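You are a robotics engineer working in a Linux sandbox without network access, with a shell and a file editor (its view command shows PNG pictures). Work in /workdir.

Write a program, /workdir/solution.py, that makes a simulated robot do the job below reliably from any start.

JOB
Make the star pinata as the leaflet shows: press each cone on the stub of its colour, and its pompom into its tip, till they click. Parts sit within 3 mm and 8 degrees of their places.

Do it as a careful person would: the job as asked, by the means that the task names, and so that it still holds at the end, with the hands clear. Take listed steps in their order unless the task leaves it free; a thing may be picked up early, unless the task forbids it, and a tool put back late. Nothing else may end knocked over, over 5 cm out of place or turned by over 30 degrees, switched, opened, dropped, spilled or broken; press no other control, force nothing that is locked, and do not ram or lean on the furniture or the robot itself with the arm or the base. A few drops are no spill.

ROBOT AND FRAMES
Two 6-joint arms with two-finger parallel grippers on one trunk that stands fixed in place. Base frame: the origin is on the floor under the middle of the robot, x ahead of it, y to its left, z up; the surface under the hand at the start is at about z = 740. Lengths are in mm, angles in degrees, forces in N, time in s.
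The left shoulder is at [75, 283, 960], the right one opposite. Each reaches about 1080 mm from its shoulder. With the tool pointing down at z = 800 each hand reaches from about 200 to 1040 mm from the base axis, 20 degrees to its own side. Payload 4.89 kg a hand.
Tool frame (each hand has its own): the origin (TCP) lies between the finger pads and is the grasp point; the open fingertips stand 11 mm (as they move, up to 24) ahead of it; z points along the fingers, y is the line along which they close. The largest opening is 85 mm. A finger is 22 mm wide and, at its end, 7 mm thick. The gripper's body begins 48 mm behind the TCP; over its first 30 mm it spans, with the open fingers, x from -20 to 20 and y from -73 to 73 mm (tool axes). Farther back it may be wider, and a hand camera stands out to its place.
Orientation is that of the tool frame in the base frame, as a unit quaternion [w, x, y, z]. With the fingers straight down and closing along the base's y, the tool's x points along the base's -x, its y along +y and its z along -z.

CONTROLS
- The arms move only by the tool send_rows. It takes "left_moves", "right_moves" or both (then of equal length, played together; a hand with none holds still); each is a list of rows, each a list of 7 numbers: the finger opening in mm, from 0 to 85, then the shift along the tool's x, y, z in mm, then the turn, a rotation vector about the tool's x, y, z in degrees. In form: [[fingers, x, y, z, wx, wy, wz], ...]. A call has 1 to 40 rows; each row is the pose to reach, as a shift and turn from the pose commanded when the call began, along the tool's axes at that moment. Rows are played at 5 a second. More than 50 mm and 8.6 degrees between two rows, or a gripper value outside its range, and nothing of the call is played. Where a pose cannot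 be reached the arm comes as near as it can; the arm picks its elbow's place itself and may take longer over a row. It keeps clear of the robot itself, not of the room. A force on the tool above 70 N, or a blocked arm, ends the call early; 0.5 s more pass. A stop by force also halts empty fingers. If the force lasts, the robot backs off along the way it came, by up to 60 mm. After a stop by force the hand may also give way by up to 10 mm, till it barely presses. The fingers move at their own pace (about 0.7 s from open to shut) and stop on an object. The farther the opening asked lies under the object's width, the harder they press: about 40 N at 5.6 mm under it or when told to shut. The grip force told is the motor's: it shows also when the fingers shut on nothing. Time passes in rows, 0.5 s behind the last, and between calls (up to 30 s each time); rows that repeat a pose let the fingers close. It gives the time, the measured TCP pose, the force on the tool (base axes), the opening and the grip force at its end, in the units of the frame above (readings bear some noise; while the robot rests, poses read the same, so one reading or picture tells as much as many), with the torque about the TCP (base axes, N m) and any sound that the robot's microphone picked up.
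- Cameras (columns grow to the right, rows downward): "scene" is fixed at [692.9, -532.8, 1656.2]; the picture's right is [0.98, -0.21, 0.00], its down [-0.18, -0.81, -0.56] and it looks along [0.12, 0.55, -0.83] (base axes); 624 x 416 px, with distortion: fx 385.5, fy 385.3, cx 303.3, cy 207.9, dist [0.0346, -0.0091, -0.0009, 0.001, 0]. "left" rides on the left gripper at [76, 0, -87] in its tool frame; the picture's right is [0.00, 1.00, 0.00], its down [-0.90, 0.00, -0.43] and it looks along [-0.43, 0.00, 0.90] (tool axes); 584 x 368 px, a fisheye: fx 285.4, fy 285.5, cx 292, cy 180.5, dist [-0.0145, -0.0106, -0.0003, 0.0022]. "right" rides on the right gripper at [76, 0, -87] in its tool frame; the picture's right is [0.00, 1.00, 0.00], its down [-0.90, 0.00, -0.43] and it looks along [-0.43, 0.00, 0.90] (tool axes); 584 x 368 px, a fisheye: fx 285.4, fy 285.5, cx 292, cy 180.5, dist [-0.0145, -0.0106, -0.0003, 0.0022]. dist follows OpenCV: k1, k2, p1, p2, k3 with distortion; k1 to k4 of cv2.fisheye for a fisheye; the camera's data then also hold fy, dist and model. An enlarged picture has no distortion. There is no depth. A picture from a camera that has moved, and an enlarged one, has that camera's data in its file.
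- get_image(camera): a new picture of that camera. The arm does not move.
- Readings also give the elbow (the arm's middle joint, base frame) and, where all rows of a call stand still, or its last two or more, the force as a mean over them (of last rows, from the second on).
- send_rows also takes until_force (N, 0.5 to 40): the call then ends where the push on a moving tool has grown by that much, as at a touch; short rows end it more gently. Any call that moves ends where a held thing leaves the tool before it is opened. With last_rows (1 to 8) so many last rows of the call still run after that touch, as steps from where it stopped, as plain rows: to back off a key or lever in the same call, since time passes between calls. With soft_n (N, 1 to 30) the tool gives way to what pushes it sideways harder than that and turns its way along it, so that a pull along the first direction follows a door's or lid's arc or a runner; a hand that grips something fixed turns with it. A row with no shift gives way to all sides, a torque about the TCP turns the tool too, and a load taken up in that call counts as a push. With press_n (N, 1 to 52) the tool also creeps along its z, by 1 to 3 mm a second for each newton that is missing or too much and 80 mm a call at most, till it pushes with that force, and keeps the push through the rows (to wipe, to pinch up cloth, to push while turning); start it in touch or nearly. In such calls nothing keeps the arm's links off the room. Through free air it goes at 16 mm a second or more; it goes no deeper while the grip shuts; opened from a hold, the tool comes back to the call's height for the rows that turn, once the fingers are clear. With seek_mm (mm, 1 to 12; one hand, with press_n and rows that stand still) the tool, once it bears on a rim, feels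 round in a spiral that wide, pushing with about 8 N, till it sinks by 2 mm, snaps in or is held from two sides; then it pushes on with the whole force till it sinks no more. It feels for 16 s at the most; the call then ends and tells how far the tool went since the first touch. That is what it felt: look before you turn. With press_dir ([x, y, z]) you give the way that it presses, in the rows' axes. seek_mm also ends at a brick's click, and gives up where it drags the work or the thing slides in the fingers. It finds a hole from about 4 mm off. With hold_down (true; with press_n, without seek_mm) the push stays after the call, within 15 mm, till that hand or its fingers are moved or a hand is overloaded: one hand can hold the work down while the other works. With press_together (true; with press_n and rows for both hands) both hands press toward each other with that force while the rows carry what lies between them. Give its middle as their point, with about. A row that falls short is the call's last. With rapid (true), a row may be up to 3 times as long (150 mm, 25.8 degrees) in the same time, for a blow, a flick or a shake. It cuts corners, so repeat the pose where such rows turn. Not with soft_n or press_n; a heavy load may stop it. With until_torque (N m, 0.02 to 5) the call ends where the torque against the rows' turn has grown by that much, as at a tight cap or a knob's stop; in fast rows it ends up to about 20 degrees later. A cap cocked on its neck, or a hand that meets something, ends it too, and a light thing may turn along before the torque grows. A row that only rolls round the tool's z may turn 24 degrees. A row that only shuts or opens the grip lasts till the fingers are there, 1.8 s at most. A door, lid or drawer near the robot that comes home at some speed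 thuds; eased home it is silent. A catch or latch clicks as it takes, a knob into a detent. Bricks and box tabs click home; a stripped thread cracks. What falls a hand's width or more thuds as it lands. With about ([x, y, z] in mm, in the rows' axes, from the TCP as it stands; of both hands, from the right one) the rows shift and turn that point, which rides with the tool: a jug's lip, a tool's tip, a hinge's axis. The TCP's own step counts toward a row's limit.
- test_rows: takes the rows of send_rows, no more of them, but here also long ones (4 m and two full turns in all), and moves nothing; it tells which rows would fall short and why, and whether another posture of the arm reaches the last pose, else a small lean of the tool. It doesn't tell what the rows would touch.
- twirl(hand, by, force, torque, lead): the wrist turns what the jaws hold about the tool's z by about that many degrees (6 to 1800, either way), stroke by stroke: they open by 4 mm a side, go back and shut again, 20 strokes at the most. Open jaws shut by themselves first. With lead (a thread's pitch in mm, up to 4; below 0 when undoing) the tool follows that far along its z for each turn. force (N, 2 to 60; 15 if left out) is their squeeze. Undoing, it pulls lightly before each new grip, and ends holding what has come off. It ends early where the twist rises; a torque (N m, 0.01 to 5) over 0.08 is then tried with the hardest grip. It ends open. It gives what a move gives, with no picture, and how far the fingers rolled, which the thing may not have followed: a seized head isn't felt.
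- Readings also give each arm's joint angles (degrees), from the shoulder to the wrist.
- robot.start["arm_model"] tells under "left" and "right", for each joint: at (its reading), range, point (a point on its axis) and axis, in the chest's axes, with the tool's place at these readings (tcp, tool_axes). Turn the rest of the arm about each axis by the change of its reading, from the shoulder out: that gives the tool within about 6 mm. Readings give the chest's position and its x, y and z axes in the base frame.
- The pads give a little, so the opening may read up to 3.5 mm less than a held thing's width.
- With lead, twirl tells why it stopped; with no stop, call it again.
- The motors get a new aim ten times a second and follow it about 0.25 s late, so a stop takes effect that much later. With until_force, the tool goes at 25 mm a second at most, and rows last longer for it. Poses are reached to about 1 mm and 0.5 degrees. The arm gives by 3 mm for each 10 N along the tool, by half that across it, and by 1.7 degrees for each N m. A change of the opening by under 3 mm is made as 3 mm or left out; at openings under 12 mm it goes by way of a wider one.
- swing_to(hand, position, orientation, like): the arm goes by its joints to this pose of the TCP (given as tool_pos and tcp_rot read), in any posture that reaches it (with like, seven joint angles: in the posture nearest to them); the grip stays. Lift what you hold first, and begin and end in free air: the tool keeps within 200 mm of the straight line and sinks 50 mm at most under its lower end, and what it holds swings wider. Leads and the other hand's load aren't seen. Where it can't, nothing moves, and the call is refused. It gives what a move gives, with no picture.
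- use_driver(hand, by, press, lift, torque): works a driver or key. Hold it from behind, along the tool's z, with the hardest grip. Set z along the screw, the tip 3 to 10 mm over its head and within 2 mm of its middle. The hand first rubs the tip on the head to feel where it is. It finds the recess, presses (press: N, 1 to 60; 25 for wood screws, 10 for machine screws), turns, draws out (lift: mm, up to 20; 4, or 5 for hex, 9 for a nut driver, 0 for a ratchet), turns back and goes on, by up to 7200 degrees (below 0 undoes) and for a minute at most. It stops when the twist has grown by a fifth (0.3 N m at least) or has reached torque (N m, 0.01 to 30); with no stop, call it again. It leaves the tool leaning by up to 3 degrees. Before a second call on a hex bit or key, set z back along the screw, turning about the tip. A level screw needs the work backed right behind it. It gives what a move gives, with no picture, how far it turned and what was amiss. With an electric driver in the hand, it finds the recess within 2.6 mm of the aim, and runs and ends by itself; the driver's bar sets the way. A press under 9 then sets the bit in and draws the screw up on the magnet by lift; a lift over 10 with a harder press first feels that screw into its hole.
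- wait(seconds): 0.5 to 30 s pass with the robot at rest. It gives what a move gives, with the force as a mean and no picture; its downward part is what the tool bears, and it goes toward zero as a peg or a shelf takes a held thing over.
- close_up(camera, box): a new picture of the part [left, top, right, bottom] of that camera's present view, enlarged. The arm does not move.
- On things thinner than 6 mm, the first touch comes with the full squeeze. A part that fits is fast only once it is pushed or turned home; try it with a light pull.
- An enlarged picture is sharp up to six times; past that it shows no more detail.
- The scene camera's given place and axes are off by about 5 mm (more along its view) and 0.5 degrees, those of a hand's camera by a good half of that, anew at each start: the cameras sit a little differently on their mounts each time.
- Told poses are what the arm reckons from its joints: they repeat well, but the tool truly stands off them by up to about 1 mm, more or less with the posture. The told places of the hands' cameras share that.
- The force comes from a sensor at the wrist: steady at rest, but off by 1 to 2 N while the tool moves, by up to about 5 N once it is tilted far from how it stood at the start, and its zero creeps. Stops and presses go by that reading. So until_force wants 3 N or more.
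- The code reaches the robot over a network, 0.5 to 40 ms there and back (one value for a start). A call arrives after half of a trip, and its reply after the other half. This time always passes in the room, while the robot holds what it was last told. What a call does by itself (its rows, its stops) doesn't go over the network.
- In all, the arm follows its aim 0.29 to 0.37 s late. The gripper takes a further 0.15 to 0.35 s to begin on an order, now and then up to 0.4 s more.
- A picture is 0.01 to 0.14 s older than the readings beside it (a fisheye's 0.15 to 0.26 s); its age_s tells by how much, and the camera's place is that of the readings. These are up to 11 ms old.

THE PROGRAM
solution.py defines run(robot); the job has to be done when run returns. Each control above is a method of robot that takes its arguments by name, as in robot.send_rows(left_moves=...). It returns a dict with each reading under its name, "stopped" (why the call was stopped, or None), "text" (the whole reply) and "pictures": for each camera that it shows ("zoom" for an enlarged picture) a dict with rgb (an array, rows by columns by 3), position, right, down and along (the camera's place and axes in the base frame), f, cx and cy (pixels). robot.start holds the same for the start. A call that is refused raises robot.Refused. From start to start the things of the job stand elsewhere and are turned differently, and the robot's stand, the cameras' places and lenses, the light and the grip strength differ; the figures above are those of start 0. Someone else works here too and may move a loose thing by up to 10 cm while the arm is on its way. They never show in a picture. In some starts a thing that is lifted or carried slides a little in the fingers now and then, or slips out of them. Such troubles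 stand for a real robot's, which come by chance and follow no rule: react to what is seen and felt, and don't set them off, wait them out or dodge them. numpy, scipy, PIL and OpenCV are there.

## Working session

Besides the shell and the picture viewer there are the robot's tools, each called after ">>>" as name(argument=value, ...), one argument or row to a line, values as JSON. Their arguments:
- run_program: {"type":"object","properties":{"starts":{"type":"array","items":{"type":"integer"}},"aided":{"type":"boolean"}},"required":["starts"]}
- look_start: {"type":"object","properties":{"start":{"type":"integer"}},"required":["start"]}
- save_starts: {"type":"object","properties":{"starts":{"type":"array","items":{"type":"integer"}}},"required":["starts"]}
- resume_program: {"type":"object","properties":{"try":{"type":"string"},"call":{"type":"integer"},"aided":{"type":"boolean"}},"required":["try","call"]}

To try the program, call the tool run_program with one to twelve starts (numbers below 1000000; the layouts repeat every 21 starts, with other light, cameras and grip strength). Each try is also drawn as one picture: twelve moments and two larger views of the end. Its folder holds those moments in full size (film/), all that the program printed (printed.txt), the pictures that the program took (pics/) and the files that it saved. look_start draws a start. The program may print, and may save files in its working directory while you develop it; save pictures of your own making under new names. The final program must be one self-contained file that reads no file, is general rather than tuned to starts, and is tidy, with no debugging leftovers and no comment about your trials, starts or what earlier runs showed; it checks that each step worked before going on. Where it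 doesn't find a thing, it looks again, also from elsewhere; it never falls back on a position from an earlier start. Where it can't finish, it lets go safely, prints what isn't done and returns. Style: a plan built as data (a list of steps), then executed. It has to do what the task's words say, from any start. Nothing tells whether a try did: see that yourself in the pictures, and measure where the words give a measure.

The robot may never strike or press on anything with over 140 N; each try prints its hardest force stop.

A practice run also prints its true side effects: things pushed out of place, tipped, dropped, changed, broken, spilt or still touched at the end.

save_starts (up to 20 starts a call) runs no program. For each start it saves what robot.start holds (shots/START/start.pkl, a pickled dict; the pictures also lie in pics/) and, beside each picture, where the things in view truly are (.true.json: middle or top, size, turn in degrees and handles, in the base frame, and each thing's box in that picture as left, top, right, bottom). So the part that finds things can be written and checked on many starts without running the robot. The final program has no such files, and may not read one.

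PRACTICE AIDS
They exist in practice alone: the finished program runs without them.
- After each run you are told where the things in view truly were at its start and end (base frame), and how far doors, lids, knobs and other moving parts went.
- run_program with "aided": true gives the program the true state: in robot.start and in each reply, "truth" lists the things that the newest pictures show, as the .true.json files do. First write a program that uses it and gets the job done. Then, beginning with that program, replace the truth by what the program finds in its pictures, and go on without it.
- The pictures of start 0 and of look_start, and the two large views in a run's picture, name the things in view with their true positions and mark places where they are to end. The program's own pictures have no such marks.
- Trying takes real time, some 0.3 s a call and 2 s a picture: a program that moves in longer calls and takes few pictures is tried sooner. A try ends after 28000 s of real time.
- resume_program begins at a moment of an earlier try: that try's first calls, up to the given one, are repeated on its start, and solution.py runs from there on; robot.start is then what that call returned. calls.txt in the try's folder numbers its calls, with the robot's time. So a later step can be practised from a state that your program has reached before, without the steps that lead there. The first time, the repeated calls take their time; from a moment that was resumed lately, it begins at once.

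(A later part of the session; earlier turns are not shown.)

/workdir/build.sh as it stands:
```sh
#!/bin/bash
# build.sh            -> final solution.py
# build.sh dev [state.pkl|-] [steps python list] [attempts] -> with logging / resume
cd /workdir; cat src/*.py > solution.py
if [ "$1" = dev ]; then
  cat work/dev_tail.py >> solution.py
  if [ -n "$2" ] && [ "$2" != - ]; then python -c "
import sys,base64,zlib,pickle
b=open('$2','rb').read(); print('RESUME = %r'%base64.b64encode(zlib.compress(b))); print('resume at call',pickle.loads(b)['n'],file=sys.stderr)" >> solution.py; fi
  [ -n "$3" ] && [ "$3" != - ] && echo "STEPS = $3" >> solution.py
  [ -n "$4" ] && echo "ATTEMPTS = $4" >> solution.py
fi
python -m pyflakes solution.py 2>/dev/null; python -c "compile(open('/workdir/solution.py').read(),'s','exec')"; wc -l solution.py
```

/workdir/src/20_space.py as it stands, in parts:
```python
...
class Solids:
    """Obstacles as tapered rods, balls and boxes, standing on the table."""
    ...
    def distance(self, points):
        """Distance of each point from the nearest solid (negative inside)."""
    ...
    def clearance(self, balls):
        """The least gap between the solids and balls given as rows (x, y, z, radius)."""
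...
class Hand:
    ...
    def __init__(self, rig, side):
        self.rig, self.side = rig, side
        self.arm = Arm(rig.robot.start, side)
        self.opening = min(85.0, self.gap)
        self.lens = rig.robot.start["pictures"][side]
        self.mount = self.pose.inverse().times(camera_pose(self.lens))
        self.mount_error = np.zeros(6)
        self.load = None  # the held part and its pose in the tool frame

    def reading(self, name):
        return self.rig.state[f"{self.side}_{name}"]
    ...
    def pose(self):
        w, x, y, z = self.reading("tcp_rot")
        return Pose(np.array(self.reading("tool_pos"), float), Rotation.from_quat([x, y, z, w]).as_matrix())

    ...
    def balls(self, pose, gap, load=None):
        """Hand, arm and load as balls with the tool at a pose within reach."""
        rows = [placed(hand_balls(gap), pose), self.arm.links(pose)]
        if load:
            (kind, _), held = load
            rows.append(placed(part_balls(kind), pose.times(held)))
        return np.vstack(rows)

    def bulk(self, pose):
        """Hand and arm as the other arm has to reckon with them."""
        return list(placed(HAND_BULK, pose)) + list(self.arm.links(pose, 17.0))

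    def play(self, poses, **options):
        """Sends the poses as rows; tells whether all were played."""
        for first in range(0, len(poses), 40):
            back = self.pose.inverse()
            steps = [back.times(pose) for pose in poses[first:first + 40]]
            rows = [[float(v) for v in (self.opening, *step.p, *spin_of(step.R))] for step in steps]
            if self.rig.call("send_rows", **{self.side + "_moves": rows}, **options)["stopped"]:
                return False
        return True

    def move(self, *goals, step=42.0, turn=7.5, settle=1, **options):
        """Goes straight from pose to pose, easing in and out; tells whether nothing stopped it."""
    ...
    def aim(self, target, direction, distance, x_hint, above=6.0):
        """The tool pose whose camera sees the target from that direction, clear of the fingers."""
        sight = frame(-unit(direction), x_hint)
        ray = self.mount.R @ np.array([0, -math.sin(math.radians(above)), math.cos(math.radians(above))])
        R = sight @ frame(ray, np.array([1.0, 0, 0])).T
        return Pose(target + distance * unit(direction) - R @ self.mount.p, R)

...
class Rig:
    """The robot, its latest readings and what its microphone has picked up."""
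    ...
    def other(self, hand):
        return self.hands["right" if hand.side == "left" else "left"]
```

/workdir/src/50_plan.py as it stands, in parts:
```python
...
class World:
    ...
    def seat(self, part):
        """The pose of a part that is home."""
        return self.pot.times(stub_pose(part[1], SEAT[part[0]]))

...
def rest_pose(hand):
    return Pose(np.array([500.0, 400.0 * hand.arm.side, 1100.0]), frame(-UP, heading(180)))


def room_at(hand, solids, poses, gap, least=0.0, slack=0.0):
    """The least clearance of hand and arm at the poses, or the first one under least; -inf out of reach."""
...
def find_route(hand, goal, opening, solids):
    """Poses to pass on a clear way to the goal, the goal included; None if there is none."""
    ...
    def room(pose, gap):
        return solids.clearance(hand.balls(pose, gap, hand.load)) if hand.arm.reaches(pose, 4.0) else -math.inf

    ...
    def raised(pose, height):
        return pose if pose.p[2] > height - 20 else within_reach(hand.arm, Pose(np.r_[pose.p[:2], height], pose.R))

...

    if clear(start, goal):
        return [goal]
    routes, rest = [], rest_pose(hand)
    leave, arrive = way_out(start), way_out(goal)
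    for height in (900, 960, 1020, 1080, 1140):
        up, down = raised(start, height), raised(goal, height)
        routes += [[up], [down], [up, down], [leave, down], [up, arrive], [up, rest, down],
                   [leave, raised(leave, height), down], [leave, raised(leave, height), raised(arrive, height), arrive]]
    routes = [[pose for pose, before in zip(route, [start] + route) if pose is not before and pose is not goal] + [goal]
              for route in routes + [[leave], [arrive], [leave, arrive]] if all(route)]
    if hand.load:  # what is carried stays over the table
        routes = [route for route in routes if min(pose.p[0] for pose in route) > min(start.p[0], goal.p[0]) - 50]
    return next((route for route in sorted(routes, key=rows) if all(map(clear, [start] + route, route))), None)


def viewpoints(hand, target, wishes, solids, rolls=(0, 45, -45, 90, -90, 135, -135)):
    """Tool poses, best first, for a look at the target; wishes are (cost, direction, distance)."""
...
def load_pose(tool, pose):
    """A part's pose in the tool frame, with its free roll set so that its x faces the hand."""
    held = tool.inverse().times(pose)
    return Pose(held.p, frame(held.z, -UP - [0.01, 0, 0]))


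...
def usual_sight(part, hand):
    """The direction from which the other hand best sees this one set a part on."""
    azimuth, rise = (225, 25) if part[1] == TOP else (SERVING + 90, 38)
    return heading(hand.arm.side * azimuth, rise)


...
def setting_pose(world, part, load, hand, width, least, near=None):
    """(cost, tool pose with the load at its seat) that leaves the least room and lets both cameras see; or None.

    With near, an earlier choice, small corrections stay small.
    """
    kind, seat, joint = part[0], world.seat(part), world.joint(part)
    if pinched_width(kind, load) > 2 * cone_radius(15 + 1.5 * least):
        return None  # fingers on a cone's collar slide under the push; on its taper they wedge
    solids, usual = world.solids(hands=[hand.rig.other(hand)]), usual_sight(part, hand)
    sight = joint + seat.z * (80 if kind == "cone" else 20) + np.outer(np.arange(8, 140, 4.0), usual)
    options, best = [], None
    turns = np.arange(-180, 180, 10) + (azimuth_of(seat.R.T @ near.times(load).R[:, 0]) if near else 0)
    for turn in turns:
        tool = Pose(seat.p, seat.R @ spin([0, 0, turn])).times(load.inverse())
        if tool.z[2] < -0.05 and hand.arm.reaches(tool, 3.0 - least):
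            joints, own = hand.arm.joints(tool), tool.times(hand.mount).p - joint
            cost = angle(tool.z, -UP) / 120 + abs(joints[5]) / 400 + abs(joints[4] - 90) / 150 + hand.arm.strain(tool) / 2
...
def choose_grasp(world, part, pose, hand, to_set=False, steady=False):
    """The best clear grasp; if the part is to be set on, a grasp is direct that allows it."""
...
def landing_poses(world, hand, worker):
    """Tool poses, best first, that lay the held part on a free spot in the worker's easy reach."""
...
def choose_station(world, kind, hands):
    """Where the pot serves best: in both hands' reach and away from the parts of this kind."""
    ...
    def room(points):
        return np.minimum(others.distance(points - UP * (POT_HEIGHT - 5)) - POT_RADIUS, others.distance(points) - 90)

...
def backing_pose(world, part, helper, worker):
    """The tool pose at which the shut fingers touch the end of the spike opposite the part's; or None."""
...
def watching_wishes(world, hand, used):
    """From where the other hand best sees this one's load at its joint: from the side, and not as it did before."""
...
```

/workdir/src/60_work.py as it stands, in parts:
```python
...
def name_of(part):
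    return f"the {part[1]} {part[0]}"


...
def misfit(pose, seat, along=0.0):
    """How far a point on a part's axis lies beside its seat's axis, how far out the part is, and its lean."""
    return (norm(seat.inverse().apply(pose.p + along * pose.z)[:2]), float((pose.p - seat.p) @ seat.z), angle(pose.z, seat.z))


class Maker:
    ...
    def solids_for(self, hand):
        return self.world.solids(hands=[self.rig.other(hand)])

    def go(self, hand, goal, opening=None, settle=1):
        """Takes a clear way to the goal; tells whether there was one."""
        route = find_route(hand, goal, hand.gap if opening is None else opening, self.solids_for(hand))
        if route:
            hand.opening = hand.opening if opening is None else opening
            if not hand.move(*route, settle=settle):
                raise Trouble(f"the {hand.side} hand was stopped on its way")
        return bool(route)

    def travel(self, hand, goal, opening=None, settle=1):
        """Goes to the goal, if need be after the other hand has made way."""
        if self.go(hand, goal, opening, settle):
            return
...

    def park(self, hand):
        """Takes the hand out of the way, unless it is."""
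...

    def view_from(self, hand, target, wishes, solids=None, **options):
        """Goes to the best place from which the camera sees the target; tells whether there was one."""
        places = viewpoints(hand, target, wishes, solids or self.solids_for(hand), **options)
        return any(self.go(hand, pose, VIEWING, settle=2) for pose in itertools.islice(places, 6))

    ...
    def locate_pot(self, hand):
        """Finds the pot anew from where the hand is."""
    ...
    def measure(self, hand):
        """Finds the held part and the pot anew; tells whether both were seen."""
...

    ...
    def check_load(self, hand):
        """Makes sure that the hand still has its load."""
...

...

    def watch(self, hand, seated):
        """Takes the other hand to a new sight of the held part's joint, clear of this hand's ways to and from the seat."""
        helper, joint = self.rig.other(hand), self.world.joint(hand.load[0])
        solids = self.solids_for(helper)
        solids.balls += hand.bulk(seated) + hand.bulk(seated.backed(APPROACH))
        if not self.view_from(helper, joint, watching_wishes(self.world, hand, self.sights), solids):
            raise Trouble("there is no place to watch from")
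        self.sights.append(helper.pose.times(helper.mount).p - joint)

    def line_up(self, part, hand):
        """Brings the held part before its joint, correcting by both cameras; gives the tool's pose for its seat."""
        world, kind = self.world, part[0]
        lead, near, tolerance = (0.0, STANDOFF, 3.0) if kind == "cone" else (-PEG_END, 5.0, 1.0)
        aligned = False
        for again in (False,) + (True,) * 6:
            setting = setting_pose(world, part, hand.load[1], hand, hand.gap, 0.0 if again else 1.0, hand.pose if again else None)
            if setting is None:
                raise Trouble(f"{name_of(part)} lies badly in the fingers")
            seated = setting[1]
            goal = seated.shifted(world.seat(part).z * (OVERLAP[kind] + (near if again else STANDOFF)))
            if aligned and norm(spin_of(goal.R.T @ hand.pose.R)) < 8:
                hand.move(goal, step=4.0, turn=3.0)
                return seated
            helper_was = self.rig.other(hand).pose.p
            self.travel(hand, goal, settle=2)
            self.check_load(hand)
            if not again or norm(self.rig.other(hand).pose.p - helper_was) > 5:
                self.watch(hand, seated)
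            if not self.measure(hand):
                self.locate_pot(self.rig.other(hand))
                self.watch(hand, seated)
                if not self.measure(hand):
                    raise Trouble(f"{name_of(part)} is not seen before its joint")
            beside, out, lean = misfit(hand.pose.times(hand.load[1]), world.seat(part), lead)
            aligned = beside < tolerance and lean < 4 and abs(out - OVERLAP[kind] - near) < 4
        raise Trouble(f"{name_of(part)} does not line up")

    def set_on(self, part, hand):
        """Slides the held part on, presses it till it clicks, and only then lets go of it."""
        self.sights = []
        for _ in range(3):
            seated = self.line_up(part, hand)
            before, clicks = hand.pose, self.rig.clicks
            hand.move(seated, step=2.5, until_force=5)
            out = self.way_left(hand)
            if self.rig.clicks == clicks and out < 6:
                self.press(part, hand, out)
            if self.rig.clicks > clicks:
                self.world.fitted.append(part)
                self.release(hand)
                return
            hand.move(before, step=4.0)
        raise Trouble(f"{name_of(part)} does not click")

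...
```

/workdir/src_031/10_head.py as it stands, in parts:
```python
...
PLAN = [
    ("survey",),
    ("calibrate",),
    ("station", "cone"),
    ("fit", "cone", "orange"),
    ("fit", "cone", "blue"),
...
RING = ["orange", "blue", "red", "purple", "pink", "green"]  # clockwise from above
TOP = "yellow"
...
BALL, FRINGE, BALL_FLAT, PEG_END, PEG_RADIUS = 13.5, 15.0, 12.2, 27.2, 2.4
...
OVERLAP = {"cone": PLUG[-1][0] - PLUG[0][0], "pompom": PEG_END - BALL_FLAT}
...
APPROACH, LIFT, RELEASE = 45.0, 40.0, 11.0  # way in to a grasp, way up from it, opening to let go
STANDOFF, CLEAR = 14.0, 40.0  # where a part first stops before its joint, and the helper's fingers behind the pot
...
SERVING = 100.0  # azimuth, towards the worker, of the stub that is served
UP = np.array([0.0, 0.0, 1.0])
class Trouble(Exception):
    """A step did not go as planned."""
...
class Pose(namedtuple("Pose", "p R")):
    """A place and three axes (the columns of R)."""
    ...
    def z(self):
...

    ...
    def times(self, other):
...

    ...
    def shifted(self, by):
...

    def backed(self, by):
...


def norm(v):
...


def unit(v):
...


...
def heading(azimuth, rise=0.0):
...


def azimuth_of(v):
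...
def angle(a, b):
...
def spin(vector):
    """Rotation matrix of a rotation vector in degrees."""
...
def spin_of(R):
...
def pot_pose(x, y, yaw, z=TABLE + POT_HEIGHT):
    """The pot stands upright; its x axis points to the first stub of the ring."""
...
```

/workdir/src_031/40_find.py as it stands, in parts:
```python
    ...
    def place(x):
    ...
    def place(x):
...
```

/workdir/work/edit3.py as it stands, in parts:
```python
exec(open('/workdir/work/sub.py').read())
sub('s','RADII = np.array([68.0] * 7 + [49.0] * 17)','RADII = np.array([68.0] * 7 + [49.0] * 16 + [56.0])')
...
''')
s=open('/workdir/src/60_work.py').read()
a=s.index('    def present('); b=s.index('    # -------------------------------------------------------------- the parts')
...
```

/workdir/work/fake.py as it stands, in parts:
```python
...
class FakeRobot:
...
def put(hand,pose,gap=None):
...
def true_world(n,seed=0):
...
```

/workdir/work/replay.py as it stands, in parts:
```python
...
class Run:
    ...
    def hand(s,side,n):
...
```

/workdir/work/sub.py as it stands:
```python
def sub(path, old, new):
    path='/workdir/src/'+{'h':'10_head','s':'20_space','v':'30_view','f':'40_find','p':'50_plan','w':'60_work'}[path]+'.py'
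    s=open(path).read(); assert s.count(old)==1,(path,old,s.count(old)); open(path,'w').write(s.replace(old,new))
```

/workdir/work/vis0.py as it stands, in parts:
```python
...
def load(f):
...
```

```bash
cd /workdir && cat > work/edit4.py <<'E'
exec(open('/workdir/work/sub.py').read())
sub('p','solids, usual = world.solids(hands=[hand.rig.other(hand)]), usual_sight(part, hand)','solids, usual = world.solids(), usual_sight(part, hand)')
s=open('/workdir/src/60_work.py').read()
a=s.index('    def watch('); b=s.index('    def set_on(')
s=s[:a]+'''    def watch(self, hand, seated):
        """Takes the other hand to a new sight of the held part's joint, clear of this hand's ways; gives its place."""
        helper, joint = self.rig.other(hand), self.world.joint(hand.load[0])
        solids = self.solids_for(helper)
        solids.balls += hand.bulk(seated) + hand.bulk(seated.backed(APPROACH))
        if not self.view_from(helper, joint, watching_wishes(self.world, hand, self.sights), solids):
            raise Trouble("there is no place to watch from")
        self.sights.append(helper.pose.times(helper.mount).p - joint)
        return helper.pose.p

    def line_up(self, part, hand):
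        """Brings the held part before its joint, correcting by both cameras; gives the tool's pose for its seat."""
        world, helper, kind = self.world, self.rig.other(hand), part[0]
        lead, near, tolerance = (0.0, STANDOFF, 3.0) if kind == "cone" else (-PEG_END, 5.0, 1.0)
        aligned, lookout = False, None
        for again in (False,) + (True,) * 6:
            setting = setting_pose(world, part, hand.load[1], hand, hand.gap, 0.0 if again else 1.0, hand.pose if again else None)
            if setting is None:
                raise Trouble(f"{name_of(part)} lies badly in the fingers")
            seated = setting[1]
            goal = seated.shifted(world.seat(part).z * (OVERLAP[kind] + (near if again else STANDOFF)))
            if aligned and norm(spin_of(goal.R.T @ hand.pose.R)) < 8:
                hand.move(goal, step=4.0, turn=3.0)
                return seated
            if helper.apart_from(hand, [goal, seated]) < 8:
                self.park(helper)
            self.travel(hand, goal, settle=2)
            self.check_load(hand)
            if not again or norm(helper.pose.p - lookout) > 5:
                lookout = self.watch(hand, seated)
            if not self.measure(hand):
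                self.locate_pot(helper)
                lookout = self.watch(hand, seated)
                if not self.measure(hand):
                    raise Trouble(f"{name_of(part)} is not seen before its joint")
            beside, out, lean = misfit(hand.pose.times(hand.load[1]), world.seat(part), lead)
            aligned = beside < tolerance and lean < 4 and abs(out - OVERLAP[kind] - near) < 4
        raise Trouble(f"{name_of(part)} does not line up")

'''+s[b:]
open('/workdir/src/60_work.py','w').write(s)
sub('s','''    def play(self, poses''','''    def apart_from(self, other, poses):
        """The least gap between this hand as it stands and the other one at these poses."""
        solids = Solids(-math.inf)
        solids.balls = self.bulk(self.pose)
        return min(solids.clearance(other.balls(pose, other.gap)) for pose in poses)

    def play(self, poses''')
E
python work/edit4.py; ./build.sh dev
cat > work/t10.py <<'E'
exec(open('/workdir/work/fake.py').read())
for n in map(int,sys.argv[1:]):
    rig=Rig(FakeRobot(n)); W=true_world(n); H=rig.hands
    for h in H.values(): put(h,rest_pose(h),60)
    print('== start',n,W.pot.p[:2],'leaflet',W.leaflet is not None)
    for step in PLAN:
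        t0=time.time()
        if step[0]=='station':
            spot=choose_station(W,step[1],H.values()); print('  station',spot)
            W.pot=Pose(spot,W.pot.R)
        if step[0]!='fit': continue
        part=step[1:]; pose=W.loose[part]
        w=H['left'] if pose.p[1]>W.pot.p[1] else H['right']; h=rig.other(w); side=w.arm.side
        put(w,rest_pose(w),57); put(h,rest_pose(h),57)
        if part[1]!=TOP: W.pot=pot_pose(*W.pot.p[:2],side*SERVING+60*RING.index(part[1]))
        g=choose_grasp(W,part,pose,w,True)
        msg=''
        if g:
            L=load_pose(g.tool,pose); 
            msg='cost %.1f %s lean %.0f flip %+.1f ahead %.1f off %.1f tilt %.0f open %.0f'%(g.cost,'direct' if g.direct else 'SHIFT',angle(-L.z,UP),L.z[0],L.p[2],L.p[0],angle(g.tool.z,-UP),g.opening)
            r=find_route(w,g.tool.backed(APPROACH),g.opening,W.solids(hands=[h])); msg+=' route %s'%(len(r) if r else 'NONE')
            put(w,g.tool.shifted(LIFT*UP),g.width-2); w.load=(part,L); del W.loose[part]
            if g.direct:
                c,tool=setting_pose(W,part,L,w,g.width-2,1.0); seat=W.seat(part)
                out=tool.shifted(seat.z*(OVERLAP[part[0]]+14))
                r=find_route(w,out,g.width-2,W.solids(hands=[h]))
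                msg+=' set %.1f turn %.0f route %s'%(c,azimuth_of(seat.R.T@tool.times(L).R[:,0]),len(r) if r else 'NONE')
                put(w,out); used=[]
                for k in range(2):
                    S=W.solids(hands=[w]); S.balls+=w.bulk(tool)+w.bulk(tool.backed(APPROACH))
                    for i,p in enumerate(itertools.islice(viewpoints(h,W.joint(part),watching_wishes(W,w,used),S),6)):
                        r=find_route(h,p,80,W.solids(hands=[w]))
                        if r: break
                    else: msg+=' NOWATCH'; break
                    put(h,p,80); d=p.times(h.mount).p-W.joint(part); used.append(d)
                    msg+=' | see%d az %.0f rise %.0f r%d'%(i,side*azimuth_of(d)%360,90-angle(d,UP),len(r))
                    if part[1]!=TOP:
                        put(w,tool)
                        b=backing_pose(W,part,h,w)
                        if b is None: msg+=' NOBACK'
                        else:
                            r=find_route(h,b.backed(8),0,W.solids(hands=[w])); msg+=' back %s'%(len(r) if r else 'NONE')
                        put(w,out)
            else:
                tool=next(landing_poses(W,w,w),None); msg+=' landing %s'%('NONE' if tool is None else (tool.times(L).p,round(angle(tool.times(L).z,UP))),)
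            w.load=None
        else: del W.loose[part]; msg='NO GRASP'
        print('  ',part[0][:3],part[1][:3],pose.p.round(),round(angle(pose.z,UP)),msg,'%.1fs'%(time.time()-t0),flush=True)
        W.fitted.append(part)
E
(python work/t10.py 1 3 > work/p0.txt 2>&1 &) ; python work/t10.py 7 5 > work/p1.txt 2>&1; sleep 5; cat work/p0.txt work/p1.txt
```

```text
2215 solution.py
== start 1 [791.  21.] leaflet True
  station [750.  10. 830.]
   con ora [731. 239. 774.] 101 cost 1.1 direct lean 95 flip +1.0 ahead 8.7 off -37.9 tilt 6 open 54 route 1 set 0.5 turn 10 route 1 | see0 az 235 rise 26 r1 back 1 | see0 az 205 rise 14 r1 back 2 0.9s
   con blu [781. 309. 774.] 101 cost 3.1 direct lean 85 flip +1.0 ahead 24.5 off -51.8 tilt 19 open 42 route 1 set 0.4 turn -0 route 1 | see0 az 235 rise 38 r1 back 1 | see0 az 265 rise 50 r1 back 1 1.5s
   con gre [698. 426. 774.] 101 cost 1.0 direct lean 76 flip +1.0 ahead 26.2 off -36.9 tilt 25 open 54 route 1 set 0.3 turn 10 route 1 | see0 az 250 rise 38 r1 back 1 | see0 az 280 rise 50 r1 back 1 0.6s
   con red [881. 439. 777.] 109 cost 0.8 direct lean 76 flip +1.0 ahead 21.2 off -36.9 tilt 33 open 54 route 1 set 0.3 turn 10 route 2 | see0 az 250 rise 38 r1 back 2 | see0 az 280 rise 50 r1 back 2 1.0s
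   con pur [888. 322. 774.] 101 cost 1.0 direct lean 76 flip +1.0 ahead 26.2 off -36.9 tilt 25 open 54 route 1 set 0.3 turn 10 route 1 | see0 az 250 rise 38 r1 back 2 | see0 az 280 rise 50 r1 back 2 1.0s
   con pin [852. 389. 774.] 101 cost 1.0 direct lean 76 flip +1.0 ahead 26.2 off -36.9 tilt 25 open 54 route 1 set 0.3 turn 10 route 1 | see0 az 250 rise 38 r1 back 2 | see0 az 280 rise 50 r1 back 2 0.9s
   con yel [675. 338. 765.] 101 cost 1.9 direct lean 76 flip +1.0 ahead 26.2 off -36.9 tilt 25 open 54 route 1 set 1.3 turn 80 route 2 | see0 az 225 rise 26 r1 | see0 az 195 rise 26 r1 1.7s
  station [750.  60. 830.]
   pom ora [ 735. -195.  775.] 0 cost 1.9 direct lean 28 flip -0.5 ahead 20.0 off 0.0 tilt 28 open 37 route 1 set 0.9 turn -30 route 1 | see0 az 220 rise 14 r1 back 2 | see0 az 235 rise 38 r1 back 2 4.7s
   pom blu [ 865. -195.  775.] 0 cost 1.9 direct lean 28 flip -0.5 ahead 20.0 off 0.0 tilt 28 open 37 route 1 set 0.9 turn -30 route 1 | see0 az 220 rise 14 r1 back 2 | see0 az 235 rise 38 r1 back 2 4.3s
   pom red [ 893. -395.  754.] 66 cost 0.4 direct lean 66 flip -0.9 ahead 18.0 off 0.0 tilt 0 open 37 route 1 set 0.3 turn 0 route 1 | see0 az 235 rise 26 r1 back 2 | see0 az 265 rise 38 r2 back 2 1.0s
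   pom pur [ 683. -316.  754.] 66 cost 0.9 direct lean 66 flip -0.9 ahead 18.0 off 0.0 tilt 0 open 37 route 1 set 0.3 turn 0 route 1 | see0 az 235 rise 26 r1 back 2 | see0 az 265 rise 38 r2 back 2 1.3s
   pom pin [ 636. -193.  754.] 66 cost 0.4 direct lean 66 flip -0.9 ahead 18.0 off 0.0 tilt 0 open 37 route 1 set 0.3 turn 0 route 1 | see0 az 235 rise 26 r1 back 2 | see0 az 265 rise 38 r2 back 2 1.0s
   pom gre [ 729. -397.  754.] 66 cost 0.7 direct lean 66 flip -0.9 ahead 18.0 off 0.0 tilt 0 open 37 route 1 set 0.3 turn 0 route 1 | see0 az 235 rise 26 r1 back 2 | see0 az 265 rise 38 r2 back 2 1.2s
   pom yel [ 735. -260.  775.] 0 cost 1.3 direct lean 28 flip -0.5 ahead 20.0 off 0.0 tilt 28 open 37 route 1 set 0.3 turn 20 route 2 | see0 az 285 rise 26 r1 | see0 az 315 rise 26 r1 2.0s
== start 3 [859.  84.] leaflet False
  station [750. -20. 830.]
   con ora [850. 274. 749.] 0 cost 1.4 direct lean 36 flip -0.6 ahead 42.7 off 22.3 tilt 36 open 54 route 2 set 0.8 turn 30 route 1 | see0 az 235 rise 38 r1 back 2 | see0 az 265 rise 50 r1 back 2 2.7s
   con blu [774. 350. 749.] 0 cost 1.4 direct lean 36 flip -0.6 ahead 42.7 off 22.3 tilt 36 open 54 route 1 set 0.8 turn 30 route 2 | see0 az 235 rise 38 r1 back 2 | see0 az 265 rise 50 r1 back 2 3.3s
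   con gre [765. 425. 779.] 110 cost 0.8 direct lean 76 flip +1.0 ahead 21.2 off -36.9 tilt 34 open 54 route 1 set 0.3 turn 10 route 2 | see0 az 250 rise 38 r1 back 1 | see0 az 280 rise 50 r1 back 1 0.6s
   con red [955. 451. 777.] 109 cost 1.0 direct lean 76 flip +1.0 ahead 21.2 off -36.9 tilt 34 open 54 route 1 set 0.3 turn 10 route 1 | see0 az 250 rise 38 r1 back 2 | see0 az 280 rise 50 r1 back 2 0.9s
   con pur [953. 324. 774.] 101 cost 0.9 direct lean 76 flip +1.0 ahead 26.2 off -36.9 tilt 25 open 54 route 1 set 0.3 turn 10 route 1 | see0 az 250 rise 38 r1 back 2 | see0 az 280 rise 50 r1 back 2 0.9s
   con pin [826. 467. 774.] 101 cost 1.0 direct lean 76 flip +1.0 ahead 26.2 off -36.9 tilt 25 open 54 route 1 set 0.3 turn 10 route 1 | see0 az 250 rise 38 r1 back 2 | see0 az 280 rise 50 r1 back 2 0.9s
   con yel [770. 269. 779.] 111 cost 3.4 direct lean 85 flip -1.0 ahead 20.3 off 37.9 tilt 28 open 54 route 1 set 1.0 turn 150 route 2 | see0 az 255 rise 14 r1 | see0 az 285 rise 26 r1 2.4s
  station [750.  40. 830.]
   pom ora [ 863. -385.  754.] 66 cost 2.4 direct lean 66 flip -0.9 ahead 20.0 off 0.0 tilt 18 open 37 route 1 set 0.3 turn 0 route 1 | see0 az 235 rise 26 r1 back 2 | see0 az 265 rise 38 r2 back 2 5.3s
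   pom blu [ 915. -195.  775.] 0 cost 1.9 direct lean 28 flip -0.5 ahead 20.0 off 0.0 tilt 28 open 37 route 1 set 0.9 turn -30 route 1 | see0 az 235 rise 26 r1 back 2 | see0 az 250 rise 50 r1 back 2 3.7s
   pom red [ 850. -195.  775.] 0 cost 1.9 direct lean 28 flip -0.5 ahead 20.0 off 0.0 tilt 28 open 37 route 1 set 0.9 turn -30 route 1 | see0 az 235 rise 26 r1 back 2 | see0 az 250 rise 50 r1 back 2 4.2s
   pom pur [ 797. -381.  754.] 66 cost 3.7 direct lean 66 flip -0.9 ahead 20.0 off 4.5 tilt 18 open 33 route 1 set 0.3 turn 0 route 1 | see0 az 235 rise 26 r1 back 2 | see0 az 265 rise 38 r2 back 2 7.7s
   pom pin [ 929. -372.  754.] 66 cost 4.3 SHIFT lean 66 flip +0.5 ahead 20.0 off 0.0 tilt 0 open 37 route 1 landing (array([ 840. , -440. ,  754.5]), 66) 4.1s
== start 7 [851. 112.] leaflet True
  station [750.  70. 830.]
   con ora [802. 370. 749.] 0 cost 1.5 direct lean 28 flip -0.5 ahead 45.6 off 17.8 tilt 28 open 54 route 1 set 1.0 turn 40 route 2 | see0 az 235 rise 38 r1 back 2 | see0 az 265 rise 50 r1 back 2 3.1s
   con blu [790. 485. 774.] 101 cost 3.6 direct lean 105 flip +1.0 ahead 7.2 off -36.7 tilt 20 open 54 route 1 set 0.8 turn 10 route 2 | see0 az 235 rise 26 r1 back 1 | see0 az 205 rise 26 r1 back 3 1.5s
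   con gre [635. 450. 761.] 87 cost 1.3 direct lean 76 flip +1.0 ahead 26.2 off -36.9 tilt 11 open 54 route 1 set 0.3 turn 10 route 2 | see0 az 250 rise 38 r1 back 1 | see0 az 280 rise 50 r1 back 1 1.2s
   con red [815. 472. 774.] 101 cost 1.1 direct lean 76 flip +1.0 ahead 26.2 off -36.9 tilt 25 open 54 route 1 set 0.3 turn 10 route 1 | see0 az 250 rise 38 r1 back 2 | see0 az 280 rise 50 r1 back 2 1.0s
   con pur [873. 316. 774.] 101 cost 1.0 direct lean 76 flip +1.0 ahead 26.2 off -36.9 tilt 25 open 54 route 1 set 0.3 turn 10 route 1 | see0 az 250 rise 38 r1 back 2 | see0 az 280 rise 50 r1 back 2 1.0s
   con pin [846. 517. 774.] 101 cost 1.6 direct lean 95 flip +1.0 ahead 8.7 off -37.9 tilt 6 open 54 route 1 set 0.6 turn -0 route 1 | see0 az 235 rise 26 r1 back 2 | see0 az 265 rise 38 r1 back 2 1.3s
   con yel [726. 367. 749.] 0 cost 1.1 direct lean 28 flip -0.5 ahead 45.6 off 17.8 tilt 28 open 54 route 1 set 0.5 turn 130 route 2 | see0 az 255 rise 14 r1 | see0 az 285 rise 26 r1 1.8s
  station [740.  90. 830.]
   pom ora [ 873. -295.  754.] 66 cost 0.5 direct lean 66 flip -0.9 ahead 18.0 off 0.0 tilt 0 open 37 route 1 set 0.3 turn -0 route 1 | see0 az 235 rise 26 r1 back 2 | see0 az 265 rise 38 r2 back 2 1.0s
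   pom blu [865. -95. 775.] 0 cost 1.9 direct lean 28 flip -0.5 ahead 20.0 off -0.0 tilt 28 open 37 route 1 set 0.9 turn -30 route 1 | see0 az 220 rise 14 r1 back 2 | see0 az 235 rise 38 r1 back 2 3.8s
   pom red [800. -95. 775.] 0 cost 1.9 direct lean 28 flip -0.5 ahead 20.0 off -0.0 tilt 28 open 37 route 1 set 0.9 turn -30 route 2 | see0 az 220 rise 14 r1 back 2 | see0 az 235 rise 38 r1 back 2 4.2s
   pom pur [ 713. -292.  754.] 66 cost 0.4 direct lean 66 flip -0.9 ahead 18.0 off 0.0 tilt 0 open 37 route 1 set 0.3 turn 0 route 1 | see0 az 235 rise 26 r1 back 2 | see0 az 265 rise 38 r2 back 2 1.0s
   pom pin [ 808. -276.  754.] 66 cost 1.0 direct lean 66 flip -0.9 ahead 18.0 off 0.0 tilt 9 open 37 route 1 set 0.3 turn 0 route 1 | see0 az 235 rise 26 r1 back 2 | see0 az 265 rise 38 r2 back 2 1.4s
   pom gre [ 735. -225.  775.] 0 cost 1.9 direct lean 28 flip -0.5 ahead 20.0 off 0.0 tilt 28 open 37 route 1 set 0.9 turn -30 route 1 | see0 az 220 rise 14 r1 back 2 | see0 az 235 rise 38 r1 back 2 4.5s
   pom yel [ 682. -166.  754.] 66 cost 1.0 direct lean 66 flip -0.9 ahead 18.0 off 0.0 tilt 0 open 37 route 1 set 1.0 turn 50 route 2 | see0 az 240 rise 26 r1 | see0 az 270 rise 26 r1 1.1s
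== start 5 [811. -17.] leaflet False
  station [740. -90. 830.]
   con ora [730. 270. 774.] 101 cost 0.9 direct lean 76 flip +1.0 ahead 26.2 off -36.9 tilt 25 open 54 route 1 set 0.3 turn 10 route 2 | see0 az 250 rise 38 r1 back 1 | see0 az 295 rise 50 r1 back 2 0.8s
   con blu [803. 234. 774.] 101 cost 0.9 direct lean 76 flip +1.0 ahead 26.2 off -36.9 tilt 25 open 54 route 1 set 0.3 turn 10 route 1 | see0 az 250 rise 38 r1 back 1 | see0 az 295 rise 50 r1 back 2 0.7s
   con gre [828. 188. 774.] 101 cost 0.9 direct lean 76 flip +1.0 ahead 26.2 off -36.9 tilt 25 open 54 route 1 set 0.3 turn 10 route 1 | see0 az 250 rise 38 r1 back 1 | see0 az 295 rise 50 r1 back 2 0.7s
   con red [999. 322. 764.] 100 cost 0.9 direct lean 76 flip +1.0 ahead 26.2 off -36.9 tilt 24 open 54 route 1 set 0.3 turn 10 route 2 | see0 az 250 rise 38 r1 back 2 | see0 az 295 rise 50 r1 back 2 0.9s
   con pur [913. 272. 774.] 101 cost 0.9 direct lean 76 flip +1.0 ahead 26.2 off -36.9 tilt 25 open 54 route 1 set 0.3 turn 10 route 1 | see0 az 250 rise 38 r1 back 2 | see0 az 295 rise 50 r1 back 2 0.9s
   con pin [805. 369. 774.] 101 cost 0.9 direct lean 76 flip +1.0 ahead 26.2 off -36.9 tilt 25 open 54 route 1 set 0.3 turn 10 route 1 | see0 az 250 rise 38 r1 back 2 | see0 az 295 rise 50 r1 back 2 0.9s
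   con yel [710. 167. 777.] 109 cost 3.7 SHIFT lean 105 flip +1.0 ahead 2.2 off -36.7 tilt 4 open 54 route 1 landing (array([844.6 , 422.13, 765.64]), 101) 2.8s
  station [750. -40. 830.]
   pom ora [ 735. -295.  775.] 0 cost 1.9 direct lean 28 flip -0.5 ahead 20.0 off 0.0 tilt 28 open 37 route 1 set 0.9 turn -30 route 1 | see0 az 235 rise 26 r1 back 2 | see0 az 205 rise 14 r1 back 2 4.3s
   pom blu [ 679. -378.  754.] 66 cost 4.0 SHIFT lean 66 flip -0.6 ahead 18.0 off 0.0 tilt 0 open 37 route 1 landing (array([ 840. , -560. ,  754.5]), 66) 6.2s
   pom red [ 800. -295.  775.] 0 cost 1.9 direct lean 28 flip -0.5 ahead 20.0 off -0.0 tilt 28 open 37 route 1 set 0.9 turn -30 route 1 | see0 az 235 rise 26 r1 back 2 | see0 az 205 rise 14 r1 back 2 4.5s
   pom pur [ 797. -486.  754.] 66 cost 0.4 direct lean 66 flip -0.9 ahead 18.0 off 0.0 tilt 0 open 37 route 1 set 0.3 turn 0 route 1 | see0 az 235 rise 26 r1 back 2 | see0 az 265 rise 38 r1 back 2 0.9s
   pom pin [ 732. -521.  754.] 66 cost 0.3 direct lean 66 flip -0.9 ahead 18.0 off 0.0 tilt 0 open 37 route 1 set 0.3 turn -0 route 1 | see0 az 235 rise 26 r1 back 2 | see0 az 265 rise 38 r1 back 2 0.9s
   pom gre [ 881. -486.  754.] 66 cost 1.2 direct lean 66 flip -0.9 ahead 18.0 off 0.0 tilt 9 open 37 route 1 set 0.3 turn 0 route 1 | see0 az 235 rise 26 r1 back 2 | see0 az 265 rise 38 r1 back 2 1.5s
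   pom yel [ 673. -300.  754.] 66 cost 1.3 direct lean 66 flip -0.9 ahead 18.0 off 0.0 tilt 0 open 37 route 1 set 1.1 turn 50 route 2 | see0 az 240 rise 14 r1 | see0 az 270 rise 26 r1 1.6s
```

```bash
cd /workdir && cat > work/t26.py <<'E'
exec(open('/workdir/work/fake.py').read())
n=int(sys.argv[1])
rig=Rig(FakeRobot(n)); W=true_world(n); H=rig.hands
for step in PLAN:
    if step[0]=='station':
        spot=choose_station(W,step[1],H.values()); W.pot=Pose(spot,W.pot.R)
    if step[0]!='fit': continue
    part=step[1:]; pose=W.loose[part]
    if part[1] in sys.argv[2:]:
        w=H['left'] if pose.p[1]>W.pot.p[1] else H['right']; h=rig.other(w); side=w.arm.side
        put(w,rest_pose(w),57); put(h,rest_pose(h),57)
        if part[1]!=TOP: W.pot=pot_pose(*W.pot.p[:2],side*SERVING+60*RING.index(part[1]))
        g=choose_grasp(W,part,pose,w,True); L=load_pose(g.tool,pose); w.load=(part,L)
        c,tool=setting_pose(W,part,L,w,g.width-2,1.0); seat=W.seat(part)
        put(w,tool.shifted(seat.z*(OVERLAP[part[0]]+14)),g.width-2)
        del W.loose[part]
        S=W.solids(hands=[w]); S.balls+=w.bulk(tool)+w.bulk(tool.backed(APPROACH)); J=W.joint(part)
        toward=unit((h.arm.base - J) * [1, 1, 0]) - 0.5 * UP
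        print(part,'rows: rise; cols az 175..265: best room(roll)/hindrance')
        for rise in (14,26,38,50):
            row=''
            for az in range(175,266,15):
                d=heading(side*az,rise); hin=max(0.0, 16 - S.distance(J + np.outer(np.arange(40, 260, 10), d)).min()) / 8
                best=max((room_at(h,S,[h.aim(J,d,260,spin(d*roll)@toward)],80),roll) for roll in (0,45,-45,90,-90,135,-135))
                row+=' %5.0f(%4d)/%.1f'%(*best,hin)
            print(rise,row)
        w.load=None
    else: del W.loose[part]
    W.fitted.append(part)
E
python work/t26.py 7 purple yellow; python work/t26.py 5 purple
```

```text
('cone', 'purple') rows: rise; cols az 175..265: best room(roll)/hindrance
14     38(-135)/2.5    44( -90)/2.5    32(  45)/2.9    39(  90)/2.6    48(  90)/2.1    30(  45)/1.8    35(  45)/2.6
26     30(  45)/3.5    32( -90)/2.8    39(   0)/2.0    44(   0)/1.0    43(  45)/0.7    50(  45)/0.8    50(  45)/2.0
38     29(  90)/4.4    28(-135)/3.4    42( 135)/2.5    38( 135)/1.5    19(  90)/0.6    22( -45)/0.2    19(  45)/1.3
50     10(-135)/4.1    33( 135)/4.0    36( 135)/3.3    48(-135)/2.4    38(-135)/1.4    35(-135)/0.4    42(-135)/0.1
('cone', 'yellow') rows: rise; cols az 175..265: best room(roll)/hindrance
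14     48(-135)/2.2    36(   0)/2.5    47(  90)/2.3    55(  45)/1.6    60(   0)/0.8    66(  45)/0.0    63(  45)/0.0
26     32(-135)/3.1    42(-135)/3.6    36( -90)/3.2    41( -45)/2.4    62( -45)/1.5    58(   0)/0.5    73(  90)/0.0
38     37( 135)/3.9    39(-135)/4.7    44(-135)/4.0    54( -90)/2.9    67( -90)/2.0    64( -90)/1.0    58(   0)/0.6
50     17(-135)/5.7    32(-135)/4.3    50(-135)/3.9    63(-135)/3.0    68(-135)/2.2    82( -90)/1.5    77(-135)/1.4
('pompom', 'purple') rows: rise; cols az 175..265: best room(roll)/hindrance
14     53( 135)/3.5    39(   0)/3.0    52(   0)/2.1    53( -45)/1.1    44( -45)/0.1    25( -90)/0.0    10( -90)/0.3
26     44(-135)/4.5    48(-135)/3.7    37( -90)/2.7    35(  45)/1.6    32( -90)/0.5    25(-135)/0.0    14(-135)/0.0
38     42(-135)/4.6    41(-135)/3.8    42(-135)/2.8    30(-135)/1.8    32(-135)/0.8    37(-135)/0.1    19(-135)/0.0
50     -4( -90)/5.7    13(-135)/5.0    28( 135)/3.6    19( 135)/2.2    15( 135)/1.0    11(-135)/0.7    13(-135)/2.2
('pompom', 'yellow') rows: rise; cols az 175..265: best room(roll)/hindrance
14     57( 135)/4.0    61( 135)/3.5    63(  45)/2.4    85(  45)/1.3    86(   0)/0.2    93( -90)/0.0   105( -90)/0.0
26     52( 135)/4.8    75( 135)/3.9    79(  90)/2.8    79(  45)/1.6    92(  45)/0.6    90(   0)/0.0   101(   0)/0.0
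38     53( 135)/4.2    68( 135)/3.7    79( 135)/2.7    88( 135)/1.7   100(  90)/0.7   112(  90)/0.0   106(  90)/0.0
50     49(  90)/4.9    61(  90)/3.9    77(  90)/2.7    86(  90)/1.5    96(  90)/0.8   103(  90)/0.1   109(  90)/0.0
('cone', 'purple') rows: rise; cols az 175..265: best room(roll)/hindrance
14     35(-135)/2.5    45(  45)/2.5    32(   0)/2.9    38(  90)/2.6    45(  90)/2.1    33(  45)/1.8    32(  45)/2.6
26     28(  90)/3.5    35( -90)/2.8    43(   0)/2.0    39(   0)/1.0    48(  45)/0.7    54(  45)/0.8    54(  45)/2.0
38     27( 135)/4.4    26(-135)/3.4    36( 135)/2.5    45( 135)/1.5    23(  45)/0.6    26( -45)/0.2    22( -90)/1.3
50     14(-135)/4.1    31( 135)/4.0    38(-135)/3.3    52(-135)/2.4    43(-135)/1.4    39(-135)/0.4    46(-135)/0.1
('pompom', 'purple') rows: rise; cols az 175..265: best room(roll)/hindrance
14     51( 135)/3.5    39( -45)/3.0    51(   0)/2.1    53(   0)/1.1    39( -45)/0.1    21( -90)/0.0    13( -90)/0.3
26     44(-135)/4.5    43(-135)/3.7    40( -90)/2.7    35( -90)/1.6    29(   0)/0.5    25( -90)/0.0    11(-135)/0.0
38     40(-135)/4.6    43(-135)/3.8    38(-135)/2.8    28(-135)/1.8    33(-135)/0.8    40(-135)/0.1    22(-135)/0.0
50    -13(-135)/5.7    -4( 135)/5.0    23(-135)/3.6    19(-135)/2.2    16(-135)/1.0    14(-135)/0.7    16(-135)/2.2
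```

```bash
cd /workdir && cat > work/edit5.py <<'E'
exec(open('/workdir/work/sub.py').read())
sub('s','''    def apart_from(self, other, poses):
        """The least gap between this hand as it stands and the other one at these poses."""
        solids = Solids(-math.inf)
        solids.balls = self.bulk(self.pose)
        return min(solids.clearance(other.balls(pose, other.gap)) for pose in poses)
''','''    def keeps_off(self, pose, others):
        """Whether this arm, with its tool at a pose, leaves room for the other arm at those poses."""
        solids, other = Solids(-math.inf), self.rig.other(self)
        solids.balls = self.bulk(pose)
        return all(solids.clearance(other.balls(each, other.gap)) > 8 for each in others)
''')
sub('w','''    def view_from(self, hand, target, wishes, solids=None, **options):
        """Goes to the best place from which the camera sees the target; tells whether there was one."""
        places = viewpoints(hand, target, wishes, solids or self.solids_for(hand), **options)
''','''    def view_from(self, hand, target, wishes, reserved=(), **options):
        """Goes to the best place for a look at the target, off the poses reserved for the other hand; tells whether there was one."""
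        places = (pose for pose in viewpoints(hand, target, wishes, self.solids_for(hand), **options) if hand.keeps_off(pose, reserved))
''')
sub('w','''        solids = self.solids_for(helper)
        solids.balls += hand.bulk(seated) + hand.bulk(seated.backed(APPROACH))
        if not self.view_from(helper, joint, watching_wishes(self.world, hand, self.sights), solids):
''','''        if not self.view_from(helper, joint, watching_wishes(self.world, hand, self.sights), [seated, seated.backed(APPROACH)]):
''')
sub('w','if helper.apart_from(hand, [goal, seated]) < 8:','if not helper.keeps_off(helper.pose, [goal, seated]):')
E
python work/edit5.py; python - <<'E'
s=open('/workdir/work/t10.py').read()
s=s.replace("S=W.solids(hands=[w]); S.balls+=w.bulk(tool)+w.bulk(tool.backed(APPROACH))","S=W.solids(hands=[w])")
s=s.replace("itertools.islice(viewpoints(h,W.joint(part),watching_wishes(W,w,used),S),6)","itertools.islice((p for p in viewpoints(h,W.joint(part),watching_wishes(W,w,used),S) if h.keeps_off(p,[tool,tool.backed(APPROACH)])),6)")
open('/workdir/work/t10.py','w').write(s)
E
(python work/t10.py 1  > work/p0.txt 2>&1 &) ; python work/t10.py 7  > work/p1.txt 2>&1; sleep 5; cat work/p0.txt work/p1.txt | sed 's/cost.*set/set/'
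```

```text
== start 1 [791.  21.] leaflet True
  station [750.  10. 830.]
   con ora [731. 239. 774.] 101 set 0.5 turn 10 route 1 | see0 az 205 rise 26 r1 back 3 | see0 az 235 rise 38 r1 back 2 1.1s
   con blu [781. 309. 774.] 101 set 0.4 turn -0 route 1 | see0 az 190 rise 26 r1 back 3 | see0 az 205 rise 50 r2 back 3 2.1s
   con gre [698. 426. 774.] 101 set 0.3 turn 10 route 1 | see0 az 205 rise 26 r1 back 2 | see0 az 175 rise 14 r1 back 2 1.0s
   con red [881. 439. 777.] 109 set 0.3 turn 10 route 2 | see0 az 220 rise 38 r1 back 2 | see0 az 190 rise 38 r1 back 2 0.9s
   con pur [888. 322. 774.] 101 set 0.3 turn 10 route 1 | see0 az 220 rise 38 r1 back 2 | see0 az 190 rise 38 r1 back 2 1.0s
   con pin [852. 389. 774.] 101 set 0.3 turn 10 route 1 | see0 az 220 rise 38 r1 back 2 | see0 az 190 rise 38 r1 back 2 0.9s
   con yel [675. 338. 765.] 101 set 1.3 turn 80 route 2 | see0 az 225 rise 26 r1 | see0 az 195 rise 26 r1 1.7s
  station [750.  60. 830.]
   pom ora [ 735. -195.  775.] 0 set 0.9 turn -30 route 1 | see0 az 190 rise 38 r1 back 2 | see0 az 190 rise 14 r1 back 2 4.6s
   pom blu [ 865. -195.  775.] 0 set 0.9 turn -30 route 1 | see0 az 190 rise 38 r1 back 2 | see0 az 190 rise 14 r1 back 2 4.3s
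   pom red [ 893. -395.  754.] 66 set 0.3 turn 0 route 1 | see0 az 205 rise 26 r1 back 2 | see0 az 235 rise 26 r1 back 2 0.9s
   pom pur [ 683. -316.  754.] 66 set 0.3 turn 0 route 1 | see0 az 205 rise 26 r1 back 2 | see0 az 235 rise 26 r1 back 2 1.3s
   pom pin [ 636. -193.  754.] 66 set 0.3 turn 0 route 1 | see0 az 205 rise 26 r1 back 2 | see0 az 235 rise 26 r1 back 2 0.9s
   pom gre [ 729. -397.  754.] 66 set 0.3 turn 0 route 1 | see0 az 205 rise 26 r1 back 2 | see0 az 235 rise 26 r1 back 2 1.1s
   pom yel [ 735. -260.  775.] 0 set 0.3 turn 20 route 2 | see0 az 225 rise 14 r1 | see0 az 255 rise 26 r1 2.0s
== start 7 [851. 112.] leaflet True
  station [750.  70. 830.]
   con ora [802. 370. 749.] 0 set 1.0 turn 40 route 2 | see0 az 190 rise 38 r1 back 2 | see0 az 190 rise 14 r1 back 2 3.2s
   con blu [790. 485. 774.] 101 set 0.8 turn 10 route 2 | see0 az 190 rise 26 r1 back 3 | see0 az 235 rise 38 r1 back 2 1.7s
   con gre [635. 450. 761.] 87 set 0.3 turn 10 route 2 | see0 az 205 rise 26 r1 back 2 | see0 az 175 rise 14 r1 back NONE 1.6s
   con red [815. 472. 774.] 101 set 0.3 turn 10 route 1 | see0 az 220 rise 38 r1 back 2 | see0 az 190 rise 38 r1 back 2 1.0s
   con pur [873. 316. 774.] 101 set 0.3 turn 10 route 1 | see0 az 220 rise 38 r1 back 2 | see0 az 190 rise 38 r1 back 2 1.0s
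   con pin [846. 517. 774.] 101 set 0.6 turn -0 route 1 | see0 az 220 rise 38 r1 back 2 | see0 az 250 rise 50 r1 back 2 1.3s
   con yel [726. 367. 749.] 0 set 0.5 turn 130 route 2 | see0 az 225 rise 26 r1 | see0 az 255 rise 26 r1 1.7s
  station [740.  90. 830.]
   pom ora [ 873. -295.  754.] 66 set 0.3 turn -0 route 1 | see0 az 205 rise 26 r1 back 2 | see0 az 235 rise 26 r1 back 2 1.0s
   pom blu [865. -95. 775.] 0 set 0.9 turn -30 route 1 | see0 az 190 rise 38 r1 back 2 | see0 az 190 rise 14 r1 back 2 3.9s
   pom red [800. -95. 775.] 0 set 0.9 turn -30 route 2 | see0 az 190 rise 38 r1 back 2 | see0 az 190 rise 14 r1 back 2 4.1s
   pom pur [ 713. -292.  754.] 66 set 0.3 turn 0 route 1 | see0 az 205 rise 26 r1 back 2 | see0 az 235 rise 26 r1 back 2 1.0s
   pom pin [ 808. -276.  754.] 66 set 0.3 turn 0 route 1 | see0 az 205 rise 26 r1 back 2 | see0 az 235 rise 26 r1 back 2 1.4s
   pom gre [ 735. -225.  775.] 0 set 0.9 turn -30 route 1 | see0 az 190 rise 38 r1 back 2 | see0 az 190 rise 14 r1 back 2 4.5s
   pom yel [ 682. -166.  754.] 66 set 1.0 turn 50 route 2 | see0 az 225 rise 26 r1 | see0 az 195 rise 14 r1 1.1s
```

```bash
cd /workdir && cat > work/edit6.py <<'E'
exec(open('/workdir/work/sub.py').read())
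sub('p','''                   [leave, raised(leave, height), down], [leave, raised(leave, height), raised(arrive, height), arrive]]
''','''                   [leave, raised(leave, height), down], [leave, raised(leave, height), raised(arrive, height), arrive],
                   hand.way_back + [down], hand.way_back + [raised(arrive, height), arrive]]
''')
sub('p','[[leave], [arrive], [leave, arrive]]','[[leave], [arrive], [leave, arrive], hand.way_back + [arrive]]')
sub('s','''        self.load = None  # the held part and its pose in the tool frame
''','''        self.load = None  # the held part and its pose in the tool frame
        self.way_back = []  # the poses that the hand last came by, latest first
''')
sub('w','''            hand.opening = hand.opening if opening is None else opening
''','''            hand.opening, hand.way_back = hand.opening if opening is None else opening, route[-2::-1] + [hand.pose]
''')
E
python work/edit6.py; python - <<'E'
s=open('/workdir/work/t10.py').read()
s=s.replace("put(h,p,80); d=","h.way_back=r[-2::-1]+[h.pose]; put(h,p,80); d=")
open('/workdir/work/t10.py','w').write(s)
print([1][-2::-1],[1,2,3][-2::-1])
E
python work/t10.py 7 | sed 's/cost.*set/set/' | head -6
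```

```text
[] [2, 1]
== start 7 [851. 112.] leaflet True
  station [750.  70. 830.]
   con ora [802. 370. 749.] 0 set 1.0 turn 40 route 2 | see0 az 190 rise 38 r1 back 2 | see0 az 190 rise 14 r1 back 2 3.4s
   con blu [790. 485. 774.] 101 set 0.8 turn 10 route 2 | see0 az 190 rise 26 r1 back 3 | see0 az 235 rise 38 r1 back 2 1.8s
   con gre [635. 450. 761.] 87 set 0.3 turn 10 route 2 | see0 az 205 rise 26 r1 back 2 | see0 az 175 rise 14 r1 back NONE 1.7s
   con red [815. 472. 774.] 101 set 0.3 turn 10 route 1 | see0 az 220 rise 38 r1 back 2 | see0 az 190 rise 38 r1 back 2 1.2s
```

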